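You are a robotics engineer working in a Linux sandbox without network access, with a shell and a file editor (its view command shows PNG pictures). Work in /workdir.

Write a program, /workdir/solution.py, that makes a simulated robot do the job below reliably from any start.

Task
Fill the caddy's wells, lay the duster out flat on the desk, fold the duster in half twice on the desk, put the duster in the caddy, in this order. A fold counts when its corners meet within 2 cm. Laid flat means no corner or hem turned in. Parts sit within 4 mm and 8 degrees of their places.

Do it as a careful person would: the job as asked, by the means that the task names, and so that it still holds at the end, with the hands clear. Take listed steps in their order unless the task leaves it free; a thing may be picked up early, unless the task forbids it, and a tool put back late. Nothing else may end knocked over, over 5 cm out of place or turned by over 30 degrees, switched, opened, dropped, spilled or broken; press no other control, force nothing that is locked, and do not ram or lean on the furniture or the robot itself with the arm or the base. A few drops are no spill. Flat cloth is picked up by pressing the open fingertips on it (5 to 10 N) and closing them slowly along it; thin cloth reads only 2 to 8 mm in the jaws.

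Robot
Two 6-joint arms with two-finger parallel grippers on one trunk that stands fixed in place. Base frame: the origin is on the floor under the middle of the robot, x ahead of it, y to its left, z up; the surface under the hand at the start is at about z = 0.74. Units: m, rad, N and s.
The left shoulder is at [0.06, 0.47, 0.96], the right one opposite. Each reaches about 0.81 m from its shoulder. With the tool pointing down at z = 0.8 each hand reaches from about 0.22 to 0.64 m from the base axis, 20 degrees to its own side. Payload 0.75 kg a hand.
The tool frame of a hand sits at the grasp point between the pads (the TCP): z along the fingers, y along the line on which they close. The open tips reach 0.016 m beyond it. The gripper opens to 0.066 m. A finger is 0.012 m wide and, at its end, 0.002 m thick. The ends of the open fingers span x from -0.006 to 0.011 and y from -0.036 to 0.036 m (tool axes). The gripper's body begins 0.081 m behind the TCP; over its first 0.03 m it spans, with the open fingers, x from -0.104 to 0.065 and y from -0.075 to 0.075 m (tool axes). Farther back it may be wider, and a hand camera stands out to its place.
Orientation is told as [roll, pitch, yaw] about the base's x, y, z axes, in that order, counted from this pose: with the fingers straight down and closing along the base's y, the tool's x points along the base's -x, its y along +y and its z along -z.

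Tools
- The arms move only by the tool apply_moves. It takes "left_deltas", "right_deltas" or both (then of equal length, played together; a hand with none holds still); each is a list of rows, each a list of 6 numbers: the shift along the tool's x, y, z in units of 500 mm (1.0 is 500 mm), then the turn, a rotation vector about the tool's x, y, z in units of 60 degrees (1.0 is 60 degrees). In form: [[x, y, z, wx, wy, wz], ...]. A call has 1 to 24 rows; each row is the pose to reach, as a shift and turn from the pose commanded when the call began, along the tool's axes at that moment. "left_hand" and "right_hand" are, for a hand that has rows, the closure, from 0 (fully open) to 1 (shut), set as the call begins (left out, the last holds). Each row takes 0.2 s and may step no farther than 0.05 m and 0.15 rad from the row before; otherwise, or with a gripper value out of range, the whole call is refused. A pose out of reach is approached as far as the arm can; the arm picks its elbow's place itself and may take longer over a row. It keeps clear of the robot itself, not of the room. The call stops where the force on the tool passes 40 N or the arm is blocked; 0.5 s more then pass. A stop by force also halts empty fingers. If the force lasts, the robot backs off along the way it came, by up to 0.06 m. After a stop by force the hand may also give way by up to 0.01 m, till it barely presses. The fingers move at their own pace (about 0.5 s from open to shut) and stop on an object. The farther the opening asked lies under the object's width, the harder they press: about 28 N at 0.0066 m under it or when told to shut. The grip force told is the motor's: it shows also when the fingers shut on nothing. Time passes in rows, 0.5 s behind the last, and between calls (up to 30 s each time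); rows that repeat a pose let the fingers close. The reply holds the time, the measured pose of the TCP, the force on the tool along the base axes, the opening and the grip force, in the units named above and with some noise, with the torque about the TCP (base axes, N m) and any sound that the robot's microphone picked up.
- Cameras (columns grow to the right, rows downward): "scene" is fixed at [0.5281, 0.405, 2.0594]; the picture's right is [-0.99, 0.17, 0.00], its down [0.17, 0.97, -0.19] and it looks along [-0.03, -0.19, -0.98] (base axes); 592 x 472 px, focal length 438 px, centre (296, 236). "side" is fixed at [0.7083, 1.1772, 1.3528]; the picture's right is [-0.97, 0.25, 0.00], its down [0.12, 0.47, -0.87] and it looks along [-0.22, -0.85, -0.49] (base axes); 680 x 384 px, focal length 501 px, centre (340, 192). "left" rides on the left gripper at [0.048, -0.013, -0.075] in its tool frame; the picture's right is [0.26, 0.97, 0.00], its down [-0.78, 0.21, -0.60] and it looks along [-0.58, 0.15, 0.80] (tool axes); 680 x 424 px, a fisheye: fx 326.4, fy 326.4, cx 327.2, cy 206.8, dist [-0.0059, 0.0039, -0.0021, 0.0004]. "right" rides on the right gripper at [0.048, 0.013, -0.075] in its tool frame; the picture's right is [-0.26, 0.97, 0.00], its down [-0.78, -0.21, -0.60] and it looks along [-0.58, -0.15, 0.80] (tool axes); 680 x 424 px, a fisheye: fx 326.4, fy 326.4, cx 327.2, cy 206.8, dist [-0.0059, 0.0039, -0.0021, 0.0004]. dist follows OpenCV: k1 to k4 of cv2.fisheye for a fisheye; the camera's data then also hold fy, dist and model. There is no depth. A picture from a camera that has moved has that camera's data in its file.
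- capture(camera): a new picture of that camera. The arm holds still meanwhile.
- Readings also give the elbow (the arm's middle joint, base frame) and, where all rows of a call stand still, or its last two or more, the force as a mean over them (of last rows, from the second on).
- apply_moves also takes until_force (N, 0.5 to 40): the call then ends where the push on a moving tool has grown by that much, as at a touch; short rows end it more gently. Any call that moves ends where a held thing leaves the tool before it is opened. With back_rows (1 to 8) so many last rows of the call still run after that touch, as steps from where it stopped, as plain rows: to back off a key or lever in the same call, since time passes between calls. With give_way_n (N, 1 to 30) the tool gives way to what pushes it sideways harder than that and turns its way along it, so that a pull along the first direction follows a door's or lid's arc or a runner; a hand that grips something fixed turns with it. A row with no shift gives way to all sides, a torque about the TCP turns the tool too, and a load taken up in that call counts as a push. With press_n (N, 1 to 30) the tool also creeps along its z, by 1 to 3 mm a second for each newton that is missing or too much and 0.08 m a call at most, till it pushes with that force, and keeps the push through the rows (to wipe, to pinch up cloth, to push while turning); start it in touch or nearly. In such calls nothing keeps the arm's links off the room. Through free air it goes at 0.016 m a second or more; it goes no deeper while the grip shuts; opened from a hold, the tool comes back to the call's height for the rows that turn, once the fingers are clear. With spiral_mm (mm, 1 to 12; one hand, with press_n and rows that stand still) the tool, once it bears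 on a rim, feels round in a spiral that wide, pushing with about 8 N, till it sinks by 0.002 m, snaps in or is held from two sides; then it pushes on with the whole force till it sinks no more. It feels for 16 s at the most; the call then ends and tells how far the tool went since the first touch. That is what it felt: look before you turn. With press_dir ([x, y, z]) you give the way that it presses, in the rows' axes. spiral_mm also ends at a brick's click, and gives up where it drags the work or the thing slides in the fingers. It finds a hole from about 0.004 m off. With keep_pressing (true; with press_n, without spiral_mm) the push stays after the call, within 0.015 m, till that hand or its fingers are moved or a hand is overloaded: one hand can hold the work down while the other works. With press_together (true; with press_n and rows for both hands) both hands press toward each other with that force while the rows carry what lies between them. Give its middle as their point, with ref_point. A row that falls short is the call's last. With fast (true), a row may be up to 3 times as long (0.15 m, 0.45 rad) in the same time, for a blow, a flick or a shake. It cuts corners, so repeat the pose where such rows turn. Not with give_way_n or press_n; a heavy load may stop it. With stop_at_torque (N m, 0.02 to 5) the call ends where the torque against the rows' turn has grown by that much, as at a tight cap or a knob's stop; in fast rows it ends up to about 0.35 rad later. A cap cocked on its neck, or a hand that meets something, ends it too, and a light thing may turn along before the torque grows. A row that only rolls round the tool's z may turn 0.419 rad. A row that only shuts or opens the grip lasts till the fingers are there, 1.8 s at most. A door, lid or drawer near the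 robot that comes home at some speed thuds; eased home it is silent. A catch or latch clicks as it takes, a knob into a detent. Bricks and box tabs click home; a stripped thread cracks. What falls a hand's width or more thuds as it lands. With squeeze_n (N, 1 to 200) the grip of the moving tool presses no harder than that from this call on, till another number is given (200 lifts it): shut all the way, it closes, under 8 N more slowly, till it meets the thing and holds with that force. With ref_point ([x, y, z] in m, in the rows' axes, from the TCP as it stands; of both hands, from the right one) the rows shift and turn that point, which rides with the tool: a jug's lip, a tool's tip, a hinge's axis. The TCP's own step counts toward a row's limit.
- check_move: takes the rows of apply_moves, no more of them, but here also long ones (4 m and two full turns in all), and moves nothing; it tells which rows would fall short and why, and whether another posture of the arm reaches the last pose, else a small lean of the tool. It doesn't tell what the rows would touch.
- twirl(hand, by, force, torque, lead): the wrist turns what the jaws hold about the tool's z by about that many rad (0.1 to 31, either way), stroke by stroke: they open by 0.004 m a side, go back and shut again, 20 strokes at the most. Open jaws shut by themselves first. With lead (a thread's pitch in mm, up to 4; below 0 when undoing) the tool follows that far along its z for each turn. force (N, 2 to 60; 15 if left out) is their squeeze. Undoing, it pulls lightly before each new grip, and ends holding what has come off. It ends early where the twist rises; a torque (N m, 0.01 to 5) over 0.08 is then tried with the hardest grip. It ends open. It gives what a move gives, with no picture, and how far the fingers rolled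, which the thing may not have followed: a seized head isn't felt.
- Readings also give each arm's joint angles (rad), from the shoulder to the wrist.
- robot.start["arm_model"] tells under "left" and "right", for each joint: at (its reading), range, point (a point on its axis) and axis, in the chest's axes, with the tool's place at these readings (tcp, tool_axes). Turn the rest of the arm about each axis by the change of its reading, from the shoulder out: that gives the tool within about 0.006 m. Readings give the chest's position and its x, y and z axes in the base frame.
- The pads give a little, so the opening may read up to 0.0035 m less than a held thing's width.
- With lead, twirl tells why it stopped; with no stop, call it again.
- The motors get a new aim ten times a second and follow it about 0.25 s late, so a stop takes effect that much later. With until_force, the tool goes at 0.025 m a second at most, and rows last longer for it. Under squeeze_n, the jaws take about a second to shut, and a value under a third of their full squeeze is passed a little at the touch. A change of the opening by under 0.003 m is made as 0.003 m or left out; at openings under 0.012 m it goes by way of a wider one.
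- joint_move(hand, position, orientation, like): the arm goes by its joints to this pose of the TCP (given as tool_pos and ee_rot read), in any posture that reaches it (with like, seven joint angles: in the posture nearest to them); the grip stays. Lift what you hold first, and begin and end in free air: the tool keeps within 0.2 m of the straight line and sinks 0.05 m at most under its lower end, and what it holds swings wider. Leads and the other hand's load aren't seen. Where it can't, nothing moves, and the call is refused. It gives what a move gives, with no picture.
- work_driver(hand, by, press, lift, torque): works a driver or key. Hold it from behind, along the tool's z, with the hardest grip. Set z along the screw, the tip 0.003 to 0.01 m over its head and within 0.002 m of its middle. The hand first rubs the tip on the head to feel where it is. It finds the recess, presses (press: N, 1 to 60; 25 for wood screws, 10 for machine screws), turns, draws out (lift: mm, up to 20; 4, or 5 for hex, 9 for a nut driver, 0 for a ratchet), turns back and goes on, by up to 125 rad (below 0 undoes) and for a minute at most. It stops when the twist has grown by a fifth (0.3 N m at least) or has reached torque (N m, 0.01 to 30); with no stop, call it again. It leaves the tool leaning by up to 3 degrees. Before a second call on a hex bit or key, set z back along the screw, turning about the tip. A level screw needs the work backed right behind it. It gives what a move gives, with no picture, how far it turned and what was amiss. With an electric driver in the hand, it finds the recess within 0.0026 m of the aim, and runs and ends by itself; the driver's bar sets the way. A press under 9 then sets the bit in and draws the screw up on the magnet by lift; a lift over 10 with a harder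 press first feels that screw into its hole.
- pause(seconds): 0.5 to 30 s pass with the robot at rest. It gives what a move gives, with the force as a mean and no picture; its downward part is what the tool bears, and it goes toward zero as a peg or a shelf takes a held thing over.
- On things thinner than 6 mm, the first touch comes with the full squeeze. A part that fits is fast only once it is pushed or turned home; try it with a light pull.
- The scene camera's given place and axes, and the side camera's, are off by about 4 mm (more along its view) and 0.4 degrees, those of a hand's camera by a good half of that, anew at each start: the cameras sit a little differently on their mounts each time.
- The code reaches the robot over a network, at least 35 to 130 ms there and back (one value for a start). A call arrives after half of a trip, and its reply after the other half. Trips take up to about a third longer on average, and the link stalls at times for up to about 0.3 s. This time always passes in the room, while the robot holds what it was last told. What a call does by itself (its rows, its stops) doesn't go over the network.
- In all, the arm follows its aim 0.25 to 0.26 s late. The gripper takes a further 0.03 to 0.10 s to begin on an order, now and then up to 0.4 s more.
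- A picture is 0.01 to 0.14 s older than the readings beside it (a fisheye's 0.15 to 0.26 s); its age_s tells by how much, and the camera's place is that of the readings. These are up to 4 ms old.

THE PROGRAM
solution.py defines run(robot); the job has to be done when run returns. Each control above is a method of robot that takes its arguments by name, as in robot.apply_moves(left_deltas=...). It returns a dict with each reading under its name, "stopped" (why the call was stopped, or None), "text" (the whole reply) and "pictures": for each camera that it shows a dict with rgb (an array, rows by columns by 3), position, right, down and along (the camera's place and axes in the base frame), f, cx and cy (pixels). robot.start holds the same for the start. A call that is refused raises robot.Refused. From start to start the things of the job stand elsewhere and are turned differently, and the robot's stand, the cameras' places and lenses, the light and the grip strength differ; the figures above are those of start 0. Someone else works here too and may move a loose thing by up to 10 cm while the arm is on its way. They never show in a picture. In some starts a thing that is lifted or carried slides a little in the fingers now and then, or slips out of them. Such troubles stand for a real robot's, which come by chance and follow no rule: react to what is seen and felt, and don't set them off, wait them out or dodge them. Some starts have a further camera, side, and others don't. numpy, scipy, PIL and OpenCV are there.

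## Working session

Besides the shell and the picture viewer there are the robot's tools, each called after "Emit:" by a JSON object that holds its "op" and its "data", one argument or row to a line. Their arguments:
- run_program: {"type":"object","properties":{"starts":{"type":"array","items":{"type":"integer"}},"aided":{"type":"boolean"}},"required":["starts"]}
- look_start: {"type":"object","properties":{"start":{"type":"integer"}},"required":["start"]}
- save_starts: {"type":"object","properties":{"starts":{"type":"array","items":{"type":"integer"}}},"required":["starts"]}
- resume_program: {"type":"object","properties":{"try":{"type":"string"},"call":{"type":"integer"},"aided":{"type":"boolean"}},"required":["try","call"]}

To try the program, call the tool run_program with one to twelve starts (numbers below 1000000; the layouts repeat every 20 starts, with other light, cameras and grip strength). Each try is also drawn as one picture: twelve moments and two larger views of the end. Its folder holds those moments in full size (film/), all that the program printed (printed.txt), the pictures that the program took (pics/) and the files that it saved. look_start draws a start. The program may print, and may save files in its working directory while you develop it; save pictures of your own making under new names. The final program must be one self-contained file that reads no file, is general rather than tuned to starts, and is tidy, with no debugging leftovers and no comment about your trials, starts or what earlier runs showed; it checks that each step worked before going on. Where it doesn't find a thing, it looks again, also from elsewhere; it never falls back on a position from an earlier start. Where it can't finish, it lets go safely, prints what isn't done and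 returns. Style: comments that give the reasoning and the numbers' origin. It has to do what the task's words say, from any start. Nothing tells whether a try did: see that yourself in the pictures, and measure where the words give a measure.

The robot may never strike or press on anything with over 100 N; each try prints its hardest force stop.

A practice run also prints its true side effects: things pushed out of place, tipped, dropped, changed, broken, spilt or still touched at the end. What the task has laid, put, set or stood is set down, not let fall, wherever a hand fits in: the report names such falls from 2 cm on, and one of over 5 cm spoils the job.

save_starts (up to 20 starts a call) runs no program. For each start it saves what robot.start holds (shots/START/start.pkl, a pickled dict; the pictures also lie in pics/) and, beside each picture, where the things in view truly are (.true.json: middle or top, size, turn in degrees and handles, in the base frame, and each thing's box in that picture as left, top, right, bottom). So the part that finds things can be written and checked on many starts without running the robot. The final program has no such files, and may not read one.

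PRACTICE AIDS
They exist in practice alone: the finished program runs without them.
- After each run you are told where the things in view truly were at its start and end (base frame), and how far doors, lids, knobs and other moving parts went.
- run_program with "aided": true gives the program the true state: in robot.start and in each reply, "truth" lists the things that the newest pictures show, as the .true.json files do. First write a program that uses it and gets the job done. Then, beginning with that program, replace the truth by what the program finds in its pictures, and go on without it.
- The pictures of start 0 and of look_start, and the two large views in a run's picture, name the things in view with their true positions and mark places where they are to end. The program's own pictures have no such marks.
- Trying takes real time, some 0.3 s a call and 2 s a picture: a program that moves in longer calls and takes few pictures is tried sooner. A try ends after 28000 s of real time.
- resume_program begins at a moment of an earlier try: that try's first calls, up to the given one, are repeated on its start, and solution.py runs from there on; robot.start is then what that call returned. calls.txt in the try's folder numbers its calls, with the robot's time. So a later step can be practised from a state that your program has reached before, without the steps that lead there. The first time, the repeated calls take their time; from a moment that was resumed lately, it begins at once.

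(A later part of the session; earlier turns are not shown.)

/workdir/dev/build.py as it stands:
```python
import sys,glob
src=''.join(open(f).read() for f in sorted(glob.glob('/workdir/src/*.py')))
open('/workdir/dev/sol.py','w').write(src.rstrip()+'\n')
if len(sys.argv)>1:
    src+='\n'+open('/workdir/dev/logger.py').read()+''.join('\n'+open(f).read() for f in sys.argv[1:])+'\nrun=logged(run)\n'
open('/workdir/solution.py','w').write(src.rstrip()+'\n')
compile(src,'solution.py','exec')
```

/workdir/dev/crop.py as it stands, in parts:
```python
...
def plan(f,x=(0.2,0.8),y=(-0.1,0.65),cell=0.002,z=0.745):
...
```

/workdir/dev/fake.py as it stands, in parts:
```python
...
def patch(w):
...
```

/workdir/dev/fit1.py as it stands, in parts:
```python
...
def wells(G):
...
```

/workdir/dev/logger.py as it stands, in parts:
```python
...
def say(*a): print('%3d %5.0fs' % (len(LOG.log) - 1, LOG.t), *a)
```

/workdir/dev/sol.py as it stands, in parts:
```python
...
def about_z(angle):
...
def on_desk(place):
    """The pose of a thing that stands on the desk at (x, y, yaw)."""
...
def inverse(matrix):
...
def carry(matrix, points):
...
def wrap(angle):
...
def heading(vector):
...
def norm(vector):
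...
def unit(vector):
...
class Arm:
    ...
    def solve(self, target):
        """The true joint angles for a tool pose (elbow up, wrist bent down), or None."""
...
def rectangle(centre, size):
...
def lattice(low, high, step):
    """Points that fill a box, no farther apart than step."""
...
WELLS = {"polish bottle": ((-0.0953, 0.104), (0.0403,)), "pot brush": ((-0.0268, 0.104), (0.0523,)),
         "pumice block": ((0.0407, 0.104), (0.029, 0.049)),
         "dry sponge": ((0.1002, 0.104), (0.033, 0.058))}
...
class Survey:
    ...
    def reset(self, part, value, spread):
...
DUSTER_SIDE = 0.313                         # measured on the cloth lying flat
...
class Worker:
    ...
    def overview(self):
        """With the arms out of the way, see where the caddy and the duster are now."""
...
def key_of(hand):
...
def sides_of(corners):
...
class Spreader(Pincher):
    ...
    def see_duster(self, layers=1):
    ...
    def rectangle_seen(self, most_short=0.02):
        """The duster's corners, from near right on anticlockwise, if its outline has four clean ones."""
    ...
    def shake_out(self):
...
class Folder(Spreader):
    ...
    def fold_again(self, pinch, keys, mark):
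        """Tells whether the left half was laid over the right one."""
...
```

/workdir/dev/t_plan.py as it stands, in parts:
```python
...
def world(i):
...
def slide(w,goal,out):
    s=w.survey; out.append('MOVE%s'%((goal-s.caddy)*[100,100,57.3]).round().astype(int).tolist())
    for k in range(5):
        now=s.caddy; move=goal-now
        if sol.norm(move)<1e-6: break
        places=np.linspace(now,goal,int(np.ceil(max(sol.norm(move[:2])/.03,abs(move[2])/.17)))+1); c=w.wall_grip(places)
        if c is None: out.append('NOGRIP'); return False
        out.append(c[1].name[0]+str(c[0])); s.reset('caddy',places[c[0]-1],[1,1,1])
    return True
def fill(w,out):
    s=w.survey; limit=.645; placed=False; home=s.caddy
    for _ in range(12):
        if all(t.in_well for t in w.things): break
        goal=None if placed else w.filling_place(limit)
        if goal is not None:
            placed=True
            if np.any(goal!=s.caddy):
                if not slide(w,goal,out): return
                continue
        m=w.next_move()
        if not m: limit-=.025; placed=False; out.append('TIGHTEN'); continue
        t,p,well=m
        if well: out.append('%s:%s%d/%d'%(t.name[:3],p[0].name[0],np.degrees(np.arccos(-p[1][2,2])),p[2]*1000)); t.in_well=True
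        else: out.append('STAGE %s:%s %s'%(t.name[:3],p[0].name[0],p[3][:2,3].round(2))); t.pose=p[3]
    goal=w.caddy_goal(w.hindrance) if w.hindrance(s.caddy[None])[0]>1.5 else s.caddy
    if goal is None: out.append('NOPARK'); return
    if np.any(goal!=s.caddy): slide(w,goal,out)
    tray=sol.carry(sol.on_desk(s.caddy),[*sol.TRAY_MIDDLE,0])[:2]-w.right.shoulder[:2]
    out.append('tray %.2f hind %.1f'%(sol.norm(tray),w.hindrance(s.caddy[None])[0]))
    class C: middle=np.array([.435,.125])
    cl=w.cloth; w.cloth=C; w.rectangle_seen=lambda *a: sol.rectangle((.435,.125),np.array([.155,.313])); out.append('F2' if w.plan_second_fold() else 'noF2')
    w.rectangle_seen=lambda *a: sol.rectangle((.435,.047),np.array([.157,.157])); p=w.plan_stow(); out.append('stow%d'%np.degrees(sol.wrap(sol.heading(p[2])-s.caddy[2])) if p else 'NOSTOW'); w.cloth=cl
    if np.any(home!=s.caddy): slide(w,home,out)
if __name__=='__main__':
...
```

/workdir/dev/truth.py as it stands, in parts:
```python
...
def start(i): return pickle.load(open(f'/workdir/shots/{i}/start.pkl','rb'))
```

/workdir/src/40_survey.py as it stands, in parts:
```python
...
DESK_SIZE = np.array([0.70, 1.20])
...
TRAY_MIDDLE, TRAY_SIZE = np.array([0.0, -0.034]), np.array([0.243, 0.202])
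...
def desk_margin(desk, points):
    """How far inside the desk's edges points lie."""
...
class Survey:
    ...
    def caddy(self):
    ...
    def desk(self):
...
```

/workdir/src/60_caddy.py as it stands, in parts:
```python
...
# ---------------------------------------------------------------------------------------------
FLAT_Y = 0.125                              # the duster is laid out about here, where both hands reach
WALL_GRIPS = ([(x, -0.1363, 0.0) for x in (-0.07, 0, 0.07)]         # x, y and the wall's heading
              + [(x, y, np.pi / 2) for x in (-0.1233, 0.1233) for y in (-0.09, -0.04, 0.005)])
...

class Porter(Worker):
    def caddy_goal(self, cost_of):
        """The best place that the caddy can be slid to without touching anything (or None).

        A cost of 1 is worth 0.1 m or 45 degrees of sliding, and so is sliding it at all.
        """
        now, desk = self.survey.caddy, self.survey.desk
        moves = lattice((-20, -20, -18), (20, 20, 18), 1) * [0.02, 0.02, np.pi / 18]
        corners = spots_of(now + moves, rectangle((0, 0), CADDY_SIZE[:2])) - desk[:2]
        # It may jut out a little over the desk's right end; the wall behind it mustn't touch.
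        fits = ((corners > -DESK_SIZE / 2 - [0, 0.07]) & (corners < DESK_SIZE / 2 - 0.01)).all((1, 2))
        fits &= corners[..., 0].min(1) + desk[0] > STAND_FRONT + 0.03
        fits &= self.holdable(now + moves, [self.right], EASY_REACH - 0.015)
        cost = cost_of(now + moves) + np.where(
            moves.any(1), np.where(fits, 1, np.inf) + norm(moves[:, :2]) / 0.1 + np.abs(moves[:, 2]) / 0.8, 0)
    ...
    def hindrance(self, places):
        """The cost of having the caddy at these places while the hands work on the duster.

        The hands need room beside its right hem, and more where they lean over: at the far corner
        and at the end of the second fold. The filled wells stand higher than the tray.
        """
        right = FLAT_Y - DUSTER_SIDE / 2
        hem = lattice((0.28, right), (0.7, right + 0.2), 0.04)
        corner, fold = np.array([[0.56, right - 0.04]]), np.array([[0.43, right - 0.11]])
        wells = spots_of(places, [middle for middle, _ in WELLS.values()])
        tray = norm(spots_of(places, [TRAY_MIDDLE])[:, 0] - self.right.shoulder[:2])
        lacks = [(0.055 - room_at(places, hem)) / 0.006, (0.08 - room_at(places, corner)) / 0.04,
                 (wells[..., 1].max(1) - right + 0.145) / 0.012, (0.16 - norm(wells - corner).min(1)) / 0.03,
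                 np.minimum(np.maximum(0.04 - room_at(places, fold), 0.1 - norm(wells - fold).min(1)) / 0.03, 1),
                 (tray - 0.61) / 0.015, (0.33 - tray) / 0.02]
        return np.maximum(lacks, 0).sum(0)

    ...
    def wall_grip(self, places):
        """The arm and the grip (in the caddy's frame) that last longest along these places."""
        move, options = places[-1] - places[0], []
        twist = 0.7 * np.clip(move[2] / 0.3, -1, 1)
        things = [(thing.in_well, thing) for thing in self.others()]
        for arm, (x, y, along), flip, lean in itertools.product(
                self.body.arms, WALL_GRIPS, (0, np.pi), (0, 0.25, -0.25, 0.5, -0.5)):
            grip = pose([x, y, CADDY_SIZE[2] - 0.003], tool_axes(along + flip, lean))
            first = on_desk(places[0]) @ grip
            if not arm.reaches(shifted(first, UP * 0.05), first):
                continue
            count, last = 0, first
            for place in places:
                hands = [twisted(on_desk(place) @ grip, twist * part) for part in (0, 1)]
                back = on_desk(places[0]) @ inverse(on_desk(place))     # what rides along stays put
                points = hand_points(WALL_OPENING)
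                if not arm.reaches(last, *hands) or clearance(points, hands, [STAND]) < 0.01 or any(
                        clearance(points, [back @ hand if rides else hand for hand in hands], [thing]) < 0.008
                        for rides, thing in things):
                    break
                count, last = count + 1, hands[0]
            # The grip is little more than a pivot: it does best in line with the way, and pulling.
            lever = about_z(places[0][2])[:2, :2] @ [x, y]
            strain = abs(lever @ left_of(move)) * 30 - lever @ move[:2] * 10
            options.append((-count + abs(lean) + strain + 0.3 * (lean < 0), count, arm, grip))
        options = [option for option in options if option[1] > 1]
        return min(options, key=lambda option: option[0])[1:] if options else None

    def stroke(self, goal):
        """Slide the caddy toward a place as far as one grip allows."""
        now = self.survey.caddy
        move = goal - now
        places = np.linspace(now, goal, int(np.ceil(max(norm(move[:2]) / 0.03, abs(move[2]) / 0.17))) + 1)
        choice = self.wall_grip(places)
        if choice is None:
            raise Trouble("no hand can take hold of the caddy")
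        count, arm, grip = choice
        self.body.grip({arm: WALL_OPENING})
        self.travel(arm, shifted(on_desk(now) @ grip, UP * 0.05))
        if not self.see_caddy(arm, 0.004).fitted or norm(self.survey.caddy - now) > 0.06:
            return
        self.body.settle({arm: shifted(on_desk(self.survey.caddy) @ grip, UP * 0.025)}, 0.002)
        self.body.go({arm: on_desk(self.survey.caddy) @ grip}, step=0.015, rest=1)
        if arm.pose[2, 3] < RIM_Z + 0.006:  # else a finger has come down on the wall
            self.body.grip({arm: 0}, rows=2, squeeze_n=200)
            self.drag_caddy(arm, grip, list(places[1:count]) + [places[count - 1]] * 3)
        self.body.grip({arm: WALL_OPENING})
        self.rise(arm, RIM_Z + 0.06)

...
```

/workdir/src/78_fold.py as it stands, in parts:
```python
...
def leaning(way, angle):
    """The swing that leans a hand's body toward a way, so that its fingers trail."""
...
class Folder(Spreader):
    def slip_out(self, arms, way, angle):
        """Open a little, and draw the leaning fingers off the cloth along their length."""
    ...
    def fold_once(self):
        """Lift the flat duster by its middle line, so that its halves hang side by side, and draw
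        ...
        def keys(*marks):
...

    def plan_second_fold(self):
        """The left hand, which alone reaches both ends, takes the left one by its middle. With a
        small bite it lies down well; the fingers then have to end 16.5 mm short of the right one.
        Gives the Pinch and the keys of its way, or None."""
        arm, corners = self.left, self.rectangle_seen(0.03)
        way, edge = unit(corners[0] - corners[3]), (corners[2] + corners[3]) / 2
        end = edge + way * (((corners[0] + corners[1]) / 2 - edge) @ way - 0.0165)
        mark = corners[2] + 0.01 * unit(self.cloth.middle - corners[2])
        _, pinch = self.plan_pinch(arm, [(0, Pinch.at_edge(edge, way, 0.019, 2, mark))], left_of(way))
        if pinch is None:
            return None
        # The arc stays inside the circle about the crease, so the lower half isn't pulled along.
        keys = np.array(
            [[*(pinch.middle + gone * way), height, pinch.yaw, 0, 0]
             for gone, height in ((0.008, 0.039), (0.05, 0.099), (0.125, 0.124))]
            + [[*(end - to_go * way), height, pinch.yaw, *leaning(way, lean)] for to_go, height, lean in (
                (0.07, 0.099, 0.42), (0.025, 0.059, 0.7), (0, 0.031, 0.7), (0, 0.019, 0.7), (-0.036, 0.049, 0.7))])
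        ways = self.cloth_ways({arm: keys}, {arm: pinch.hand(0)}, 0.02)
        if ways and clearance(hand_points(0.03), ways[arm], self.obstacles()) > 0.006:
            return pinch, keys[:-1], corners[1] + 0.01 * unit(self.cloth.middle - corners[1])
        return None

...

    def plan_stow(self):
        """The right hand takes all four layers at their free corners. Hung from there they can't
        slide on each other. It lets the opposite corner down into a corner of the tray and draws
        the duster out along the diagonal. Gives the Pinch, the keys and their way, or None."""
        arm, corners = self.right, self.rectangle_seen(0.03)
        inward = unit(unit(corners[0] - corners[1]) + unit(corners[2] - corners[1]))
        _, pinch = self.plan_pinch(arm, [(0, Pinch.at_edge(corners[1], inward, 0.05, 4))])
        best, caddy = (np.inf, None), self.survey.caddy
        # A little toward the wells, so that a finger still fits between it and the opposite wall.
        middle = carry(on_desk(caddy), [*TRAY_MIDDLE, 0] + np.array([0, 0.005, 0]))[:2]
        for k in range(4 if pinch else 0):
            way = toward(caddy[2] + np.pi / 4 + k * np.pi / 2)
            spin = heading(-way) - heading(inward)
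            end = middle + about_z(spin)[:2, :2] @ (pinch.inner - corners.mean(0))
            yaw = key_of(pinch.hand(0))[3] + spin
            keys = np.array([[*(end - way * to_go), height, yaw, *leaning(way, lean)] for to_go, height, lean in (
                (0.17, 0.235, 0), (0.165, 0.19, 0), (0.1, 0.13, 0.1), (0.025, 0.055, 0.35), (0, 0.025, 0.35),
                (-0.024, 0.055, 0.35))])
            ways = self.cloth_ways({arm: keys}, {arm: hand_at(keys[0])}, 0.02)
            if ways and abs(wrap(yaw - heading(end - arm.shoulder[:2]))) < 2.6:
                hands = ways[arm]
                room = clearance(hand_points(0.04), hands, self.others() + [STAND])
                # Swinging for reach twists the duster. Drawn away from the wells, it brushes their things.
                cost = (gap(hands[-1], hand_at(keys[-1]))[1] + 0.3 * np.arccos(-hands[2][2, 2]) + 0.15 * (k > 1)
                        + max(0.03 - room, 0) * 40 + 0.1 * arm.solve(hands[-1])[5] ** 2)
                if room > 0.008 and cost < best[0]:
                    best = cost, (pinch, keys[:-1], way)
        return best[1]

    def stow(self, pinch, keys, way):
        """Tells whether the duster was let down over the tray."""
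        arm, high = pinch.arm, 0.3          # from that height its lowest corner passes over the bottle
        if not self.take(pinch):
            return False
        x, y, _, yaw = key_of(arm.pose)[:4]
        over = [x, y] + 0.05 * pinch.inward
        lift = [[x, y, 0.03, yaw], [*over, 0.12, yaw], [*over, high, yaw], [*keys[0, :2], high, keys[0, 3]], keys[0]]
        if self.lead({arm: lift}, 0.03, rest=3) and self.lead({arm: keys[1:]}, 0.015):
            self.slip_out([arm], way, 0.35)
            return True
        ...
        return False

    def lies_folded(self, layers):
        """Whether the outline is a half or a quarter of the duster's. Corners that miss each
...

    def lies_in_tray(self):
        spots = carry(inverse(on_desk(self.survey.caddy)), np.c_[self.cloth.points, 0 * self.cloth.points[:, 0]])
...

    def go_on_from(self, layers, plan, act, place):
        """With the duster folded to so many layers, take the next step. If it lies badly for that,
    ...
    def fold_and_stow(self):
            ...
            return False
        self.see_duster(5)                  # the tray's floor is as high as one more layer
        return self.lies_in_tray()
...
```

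```bash
cd /workdir && python3 - <<'E'
from dev.ed import *
import re,glob
f='src/60_caddy.py'
sub(f,'FLAT_Y = 0.125                              # the duster is laid out about here, where both hands reach\n','')
for g in glob.glob('src/*.py'):
    s=open(g).read(); open(g,'w').write(s.replace('FLAT_Y','self.flat_y'))
sub(f,'''class Porter(Worker):
''','''class Porter(Worker):
    @property
    def flat_y(self):
        """The duster is laid out where both hands reach it, with room for the caddy on its right."""
        return np.clip(self.survey.desk[1] - DESK_SIZE[1] / 2 + 0.46, 0.125, 0.17)

''')
sub(f,'''                 (tray - 0.61) / 0.015, (0.33 - tray) / 0.02]
''','''                 (tray - 0.55) / 0.03, (tray - 0.62) / 0.01, (0.33 - tray) / 0.02,
                 -desk_margin(self.survey.desk, wells.mean(1)) / 0.005]     # it might tip off the desk
''')
sub(f,"back = on_desk(places[0]) @ inverse(on_desk(place))     # what rides along stays put","back = on_desk(self.survey.caddy) @ inverse(on_desk(place))     # for what rides along")
cut(f,'    def stroke(self, goal):','        choice = self.wall_grip(places)','''    def route(self, goal):
        """The places on the way to a goal. If the hands can't pass the caddy on along the straight
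        way, and nothing is left on the desk, the way is bowed toward the robot."""
        now = self.survey.caddy
        move = goal - now
        clear = all(thing.in_well for thing in self.things) and self.lies_in_tray()
        for bow in (0, 0.04, 0.08, 0.12, 0) if clear else (0,):
            count = int(np.ceil(max((norm(move[:2]) + bow) / 0.03, abs(move[2]) / 0.17))) + 1
            places = rest = np.array([now + part * move - [bow * np.sin(np.pi * part), 0, 0]
                                      for part in np.linspace(0, 1, count)])
            while clear and len(rest) > 1 and (choice := self.wall_grip(rest)):
                rest = rest[choice[0] - 1:]
            if len(rest) == 1:
                break
        return places

    def lies_in_tray(self):
        """Whether the duster does."""
        spots = (self.cloth.points - self.survey.caddy[:2]) @ about_z(self.survey.caddy[2])[:2, :2]
        return np.all(np.abs(spots - TRAY_MIDDLE) < TRAY_SIZE / 2 + 0.004)

    def stroke(self, goal):
        """Slide the caddy toward a place as far as one grip allows."""
        now, places = self.survey.caddy, self.route(goal)
''')
sub(f,"        spots = (self.cloth.points - self","        if not self.cloth.found:\n            return False\n        spots = (self.cloth.points - self")

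f='src/78_fold.py'
cut(f,'    def lies_in_tray','    def go_on_from','')
sub(f,'def plan_second_fold(self):','def plan_second_fold(self, corners):')
sub(f,'''        arm, corners = self.left, self.rectangle_seen(0.03)
        way, edge = unit(corners[0] - corners[3]), (corners[2] + corners[3]) / 2
''','''        arm, way, edge = self.left, unit(corners[0] - corners[3]), (corners[2] + corners[3]) / 2
        marks = corners + 0.01 * unit(corners.mean(0) - corners)
''')
sub(f,'''        mark = corners[2] + 0.01 * unit(self.cloth.middle - corners[2])
''','')
sub(f,'0.019, 2, mark))','0.019, 2, marks[2]))')
sub(f,'corners[1] + 0.01 * unit(self.cloth.middle - corners[1])','marks[1]')
sub(f,'def plan_stow(self):','def plan_stow(self, corners):')
sub(f,'''        arm, corners = self.right, self.rectangle_seen(0.03)
        inward = unit''','''        arm, inward = self.right, unit''')
sub(f,"        for k in range(4 if pinch else 0):\n","        for k, lean in itertools.product(range(4), (0.35, 0.1)) if pinch else ():\n")
sub(f,'''*leaning(way, lean)] for to_go, height, lean in (
                (0.17, 0.235, 0), (0.165, 0.19, 0), (0.1, 0.13, 0.1), (0.025, 0.055, 0.35), (0, 0.025, 0.35),
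                (-0.024, 0.055, 0.35))])''','''*leaning(way, part * lean)] for to_go, height, part in (
                (0.17, 0.235, 0), (0.165, 0.19, 0), (0.1, 0.13, 0.3), (0.025, 0.055, 1), (0, 0.025, 1),
                (-0.024, 0.055, 1))])''')
sub(f,"+ max(0.03 - room, 0) * 40 + 0.1 * arm.solve(hands[-1])[5] ** 2)","+ max(0.025 - room, 0) * 30 + 0.04 * arm.solve(hands[-1])[5] ** 2 - lean)")
sub(f,"(pinch, keys[:-1], way)","(pinch, keys[:-1], way, lean)")
sub(f,"def stow(self, pinch, keys, way):","def stow(self, pinch, keys, way, lean):")
sub(f,"self.slip_out([arm], way, 0.35)","self.slip_out([arm], way, lean)")
cut(f,'    def go_on_from','        self.see_duster(5)','''    def go_on_from(self, layers, plan, act):
        """With the duster folded to so many layers, take the next step. If it lies badly for that,
        it is first slid to the nearest place that has 1.5 cm to spare. Tells whether it was taken."""
        for _ in range(5):
            self.see_duster(layers)
            if not self.lies_folded(layers):
                return False
            corners = self.rectangle_seen(0.03)
            steps = plan(corners)
            if steps is None:
                shifts = sorted(lattice((-0.12, -0.12), (0.12, 0.12), 0.03), key=norm)[1:]
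                shift = next((shift + 0.015 * unit(shift) for shift in shifts if plan(corners + shift)
                              and plan(corners + shift + 0.015 * unit(shift))), None)
                if shift is None or not self.slide(self.cloth.middle + shift, layers):
                    return False
            elif act(*steps):
                return True
        return False

    def fold_and_stow(self):
        """Tells whether the duster has got from lying flat into the tray."""
        if not (self.fold_once() and self.go_on_from(2, self.plan_second_fold, self.fold_again)
                and self.go_on_from(4, self.plan_stow, self.stow)):
            return False
''')
f='dev/t_plan.py'
cut(f,"        places=np.linspace","; c=w.wall_grip","        places=w.route(goal)")
cut(f,"    class C:","    if np.any(home","""    y=w.flat_y; out.append('F2' if w.plan_second_fold(sol.rectangle((.435,y),np.array([.155,.313]))) else 'noF2')
    for sh in sorted(sol.lattice((-0.12, -0.12), (0.12, 0.12), 0.03), key=sol.norm):
        p=w.plan_stow(sol.rectangle((.435,y-.078),np.array([.157,.157]))+sh)
        if p: break
    out.append('stow%s %d %.2f'%(sh if sh.any() else '',np.degrees(sol.wrap(sol.heading(p[2])-s.caddy[2])),p[3]) if p else 'NOSTOW'); w.lies_in_tray=lambda: True
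""")
E
python3 dev/build.py && cd dev && time python3 t_plan.py
```

```text
0 MOVE[-6, -14, 0] r7 pum:r0/25 pot:r0/32 dry:r0/30 pol:r8/38 tray 0.56 hind 0.4 F2 stow -135 0.35 MOVE[6, 14, 0] r7 4s
1 MOVE[-4, -12, 20] r6 pum:r0/25 pot:r0/32 dry:r17/30 pol:r0/38 tray 0.45 hind 0.3 F2 stow -135 0.35 MOVE[4, 12, -20] r6 4s
2 MOVE[-8, -14, -30] r7 pum:r0/25 pot:r0/32 dry:r0/30 pol:r8/38 tray 0.53 hind 0.0 F2 stow -135 0.35 MOVE[8, 14, 30] r7 4s
3 MOVE[0, -4, 0] r3 pot:r0/32 pol:r8/38 STAGE pum:r [ 0.43 -0.03] pum:r0/25 STAGE dry:l [0.34 0.03] dry:r8/30 tray 0.45 hind 0.3 F2 stow -135 0.35 MOVE[0, 4, 0] r3 9s
4 pum:r0/45 pot:r0/32 dry:r8/55 pol:r0/38 tray 0.54 hind 0.4 F2 stow -135 0.35 3s
5 MOVE[-4, -20, 30] r8 pum:r0/25 pot:r0/32 dry:r8/30 pol:r0/38 tray 0.46 hind 0.0 F2 stow -135 0.35 MOVE[4, 20, -30] r8 4s
6 MOVE[-6, -6, 30] r5 pum:r0/25 pot:r0/32 dry:r17/55 pol:r0/38 tray 0.50 hind 0.0 F2 stow -135 0.35 MOVE[6, 6, -30] r5 4s
7 MOVE[-10, -16, -40] r8 pum:r0/45 pot:r0/32 dry:r0/30 pol:r0/38 tray 0.57 hind 0.6 F2 stow -135 0.35 MOVE[10, 16, 40] r8 4s
8 MOVE[-6, -20, -70] r9 pum:r0/25 pot:r0/32 dry:r17/55 pol:r8/38 tray 0.55 hind 0.1 F2 stow -135 0.35 MOVE[6, 20, 70] r9 4s
9 MOVE[-4, -6, 0] r4 pum:r0/25 pot:r0/32 dry:r0/30 pol:r17/38 tray 0.59 hind 1.3 F2 stow -135 0.35 MOVE[4, 6, 0] r4 3s
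10 MOVE[-10, -16, 0] r8 pum:r0/25 pot:r0/32 dry:r8/55 pol:r0/38 tray 0.54 hind 0.0 F2 stow -135 0.35 MOVE[10, 16, 0] r8 4s
11 MOVE[0, -6, 0] r3 pum:r0/25 pot:r0/32 dry:r8/55 pol:r0/38 tray 0.54 hind 0.0 F2 stow -135 0.35 MOVE[0, 6, 0] r3 3s
12 MOVE[-14, -6, -40] r7 pum:r0/25 pot:r0/32 dry:r17/55 pol:r0/38 tray 0.56 hind 1.4 F2 stow -135 0.10 MOVE[14, 6, 40] r7 4s
13 MOVE[-8, -12, 10] r6 pum:r0/45 pot:r0/32 dry:r8/55 pol:r0/38 tray 0.52 hind 0.0 F2 stow -135 0.35 MOVE[8, 12, -10] r6 3s
14 MOVE[-4, -2, -70] r9 pum:r0/25 pot:r0/32 dry:r8/30 pol:r8/38 MOVE[2, -22, 0] r9 tray 0.55 hind 0.0 F2 stow -135 0.35 MOVE[2, 24, 70] r10 4s
15 MOVE[-2, -4, 20] r4 pum:r0/45 pot:r0/32 pol:r0/38 STAGE dry:r [ 0.45 -0.06] dry:r8/55 tray 0.51 hind 0.0 F2 stow -135 0.35 MOVE[2, 4, -20] r4 4s
16 MOVE[6, -16, 70] r9 pum:r8/25 pot:r0/32 pol:r0/38 STAGE dry:l [0.34 0.03] dry:r17/55 MOVE[-20, -4, 20] r8 tray 0.47 hind 0.2 F2 stow -135 0.35 MOVE[14, 20, -90] r11 7s
17 MOVE[0, 2, 100] r12 pum:r8/45 pot:r0/32 dry:r17/55 pol:r0/38 MOVE[-10, -8, 0] r6 tray 0.55 hind 0.1 F2 stow -135 0.35 MOVE[10, 6, -100] r12 4s
18 MOVE[-6, -14, 0] l7 pot:r0/32 dry:l8/55 pol:r0/38 STAGE pum:l [0.29 0.06] pum:r0/25 MOVE[-2, -16, -20] r7 tray 0.54 hind 2.7 F2 stow -135 0.35 MOVE[8, 30, 20] r7 r3 l4 4s
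19 MOVE[-2, -2, 10] r3 pum:r0/25 pot:r0/32 dry:r17/30 pol:r0/38 MOVE[-4, -16, 10] r7 tray 0.55 hind 0.0 F2 stow -135 0.35 MOVE[6, 18, -20] r8 4s
real	1m26.517s
user	1m34.349s
sys	0m5.944s
```

```bash
cd /workdir && cat > dev/whole.py <<'E'
def mm(*vs): return ' '.join('(%s)' % ','.join('%d' % round(x * 1000) for x in v) for v in vs)
def K(): return np.array(LOG.T['duster']['own_corners'])
def cad(T=None): t = (T or LOG.T)['caddy']; return np.array([*t['centre'][:2], np.radians(t['yaw'])])
def dd(v): return '(%d,%d,%d)' % (v[0] * 1000, v[1] * 1000, np.degrees(wrap(v[2])))
class Job(Job):
    notes = []; cams = (); I = [0, 1, 2, 3]
    def note(self, *a): self.notes.append(' '.join(map(str, a)))
    def tell(self, *a): say(*a, *self.notes); self.notes.clear()
    def calibrate(self): super().calibrate()
    def see_held(self, *a):
        r = super().see_held(*a); self.looks = getattr(self, 'looks', 0) + 1
        if r is None: self.note('unseen')
        return r
    def move_thing(self, thing, plan, to_well):
        self.looks = 0; super().move_thing(thing, plan, to_well); t = LOG.T[thing.name]
        self.note('%s%s%d/%d' % (thing.name[:3], '' if to_well else '>desk', np.degrees(np.arccos(-plan[1][2, 2])), self.looks) + ('' if thing.in_well or not to_well else ' NOT@%d ' % len(LOG.log) + mm(carry(inverse(on_desk(cad())), t['centre']) - [*WELLS[thing.name][0], .005 + thing.size[2] / 2]) + ' tilt %d' % t['tilt']))
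    def hunt(self, thing): self.note('HUNT', thing.name[:3]); return super().hunt(thing)
    def slide_caddy(self, goal, *a):
        self.note('[caddy' + dd(goal - self.survey.caddy)); ok = super().slide_caddy(goal, *a); self.note(dd(goal - self.survey.caddy) + ']'); return ok
    def stroke(self, goal): self.note('s'); super().stroke(goal)
    def fill_wells(self):
        try: super().fill_wells()
        finally: self.tell('FILL')
    def take(self, *ps):
        ok = super().take(*ps); self.note(('' if ok else 'MISS@%d ' % len(LOG.log)) + '/'.join('%.0f' % (p.arm.width * 1000) for p in ps)); return ok
    def look_closely(self, *a):
        r = super().look_closely(*a)
        if r is None: self.note('blind@%d' % len(LOG.log))
        return r
    def give_up(self, arms): self.note('GIVEUP@%d' % len(LOG.log), [round(a.width * 1000, 1) for a in arms]); super().give_up(arms)
    def pull_corner(self, h): self.note('drag' if h < .1 else 'TOSS'); super().pull_corner(h)
    def slide(self, goal, n): self.note('slide' + mm(goal - self.cloth.middle)); return super().slide(goal, n)
    def lift_and_lay(self, *a): self.note('far' if a[2] else 'near'); super().lift_and_lay(*a); self.note('I' if self.smoothed else 'O')
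    def spread_more(self): self.note('|%.2f' % LOG.T['duster']['lies_open'] + ('a%.3f' % (self.cloth.area / DUSTER_SIDE ** 2) if LOG.T['duster']['lies_open'] > .97 else '')); super().spread_more()
    def spread(self):
        try: super().spread(); self.note('|%.2f a%.3f' % (LOG.T['duster']['lies_open'], self.cloth.area / DUSTER_SIDE ** 2), self.sides())
        finally: self.tell('FLAT')
    def sides(self):
        c = self.rectangle_seen(.03); return None if c is None else mm(sides_of(c))
    def fold_once(self):
        k = K(); n = [norm(k[:, :2] - x).argmin() for x in self.rectangle_seen()]; self.I = [n[0], n[1], n[2], n[3]]   # L1 L2 L3 L4
        return super().fold_once()
    def pairs(self):
        k = K()[self.I, :2]; return mm([norm(k[a] - k[b]) for a, b in ((0, 1), (1, 2), (2, 3), (3, 0), (0, 2), (1, 3))]) + ' ' + mm(*(k - k.mean(0)))
    def lies_folded(self, layers):
        ok = super().lies_folded(layers); k = K()[self.I]
        if 'side' in LOG.start['pictures']: LOG.capture(camera='side')
        self.tell('F%d' % (layers // 2), 'ok' if ok else 'BAD', mm((k[1] - k[0])[:2], (k[2] - k[3])[:2]) if layers == 2 else self.pairs(), self.sides()); return ok
    def stow(self, pinch, keys, way, lean):
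        self.note('way %d lean %.1f' % (np.degrees(wrap(heading(way) - self.survey.caddy[2])), lean)); ok = super().stow(pinch, keys, way, lean)
        self.see_duster(5); self.tell('STOW', self.lies_in_tray(), self.pairs(), self.sides(), 'top %d' % (LOG.T['duster']['top_z'] * 1000 - 740)); return ok
    def put_caddy_back(self):
        try: super().put_caddy_back()
        finally: self.overview(); self.tell('END', dd(cad() - cad(LOG.start_truth)), self.pairs()[:22])
E
cat > dev/t_dry4.py <<'E'
from t_plan import *; from fake import patch
from sol import *
for i in (0,4,12,18):
    w,T=world(i); out=[]; fill(w,out); patch(w); w.survey.reset('caddy',[.5,-.36,0],[1,1,1]); y=w.flat_y
    w.rectangle_seen=lambda *a: rectangle((.47,y),np.array([.313,.313])); print(w.fold_once(), key_of(w.left.pose).round(3))
    print(w.fold_again(*w.plan_second_fold(rectangle((.435,y),np.array([.155,.313])))), key_of(w.left.pose).round(3))
    print(w.stow(*w.plan_stow(rectangle((.435,y-.078),np.array([.157,.157])))))
    w.shake_out(); w.spread_more()
E
cd dev && python3 t_dry4.py && cd .. && python3 dev/build.py dev/whole.py
```

```text
True [ 0.319  0.254  0.096 -1.571  0.    -0.55 ]
True [ 0.435 -0.064  0.099 -0.    -0.033 -0.555]
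True
True [ 0.319  0.254  0.096 -1.571  0.    -0.55 ]
True [ 0.435 -0.064  0.099 -0.    -0.033 -0.555]
True
True [ 0.319  0.254  0.096 -1.571  0.    -0.55 ]
True [ 0.435 -0.064  0.099 -0.    -0.033 -0.555]
True
True [ 0.319  0.279  0.096 -1.571 -0.    -0.55 ]
True [ 0.435 -0.038  0.099  0.001  0.074 -0.497]
True
```

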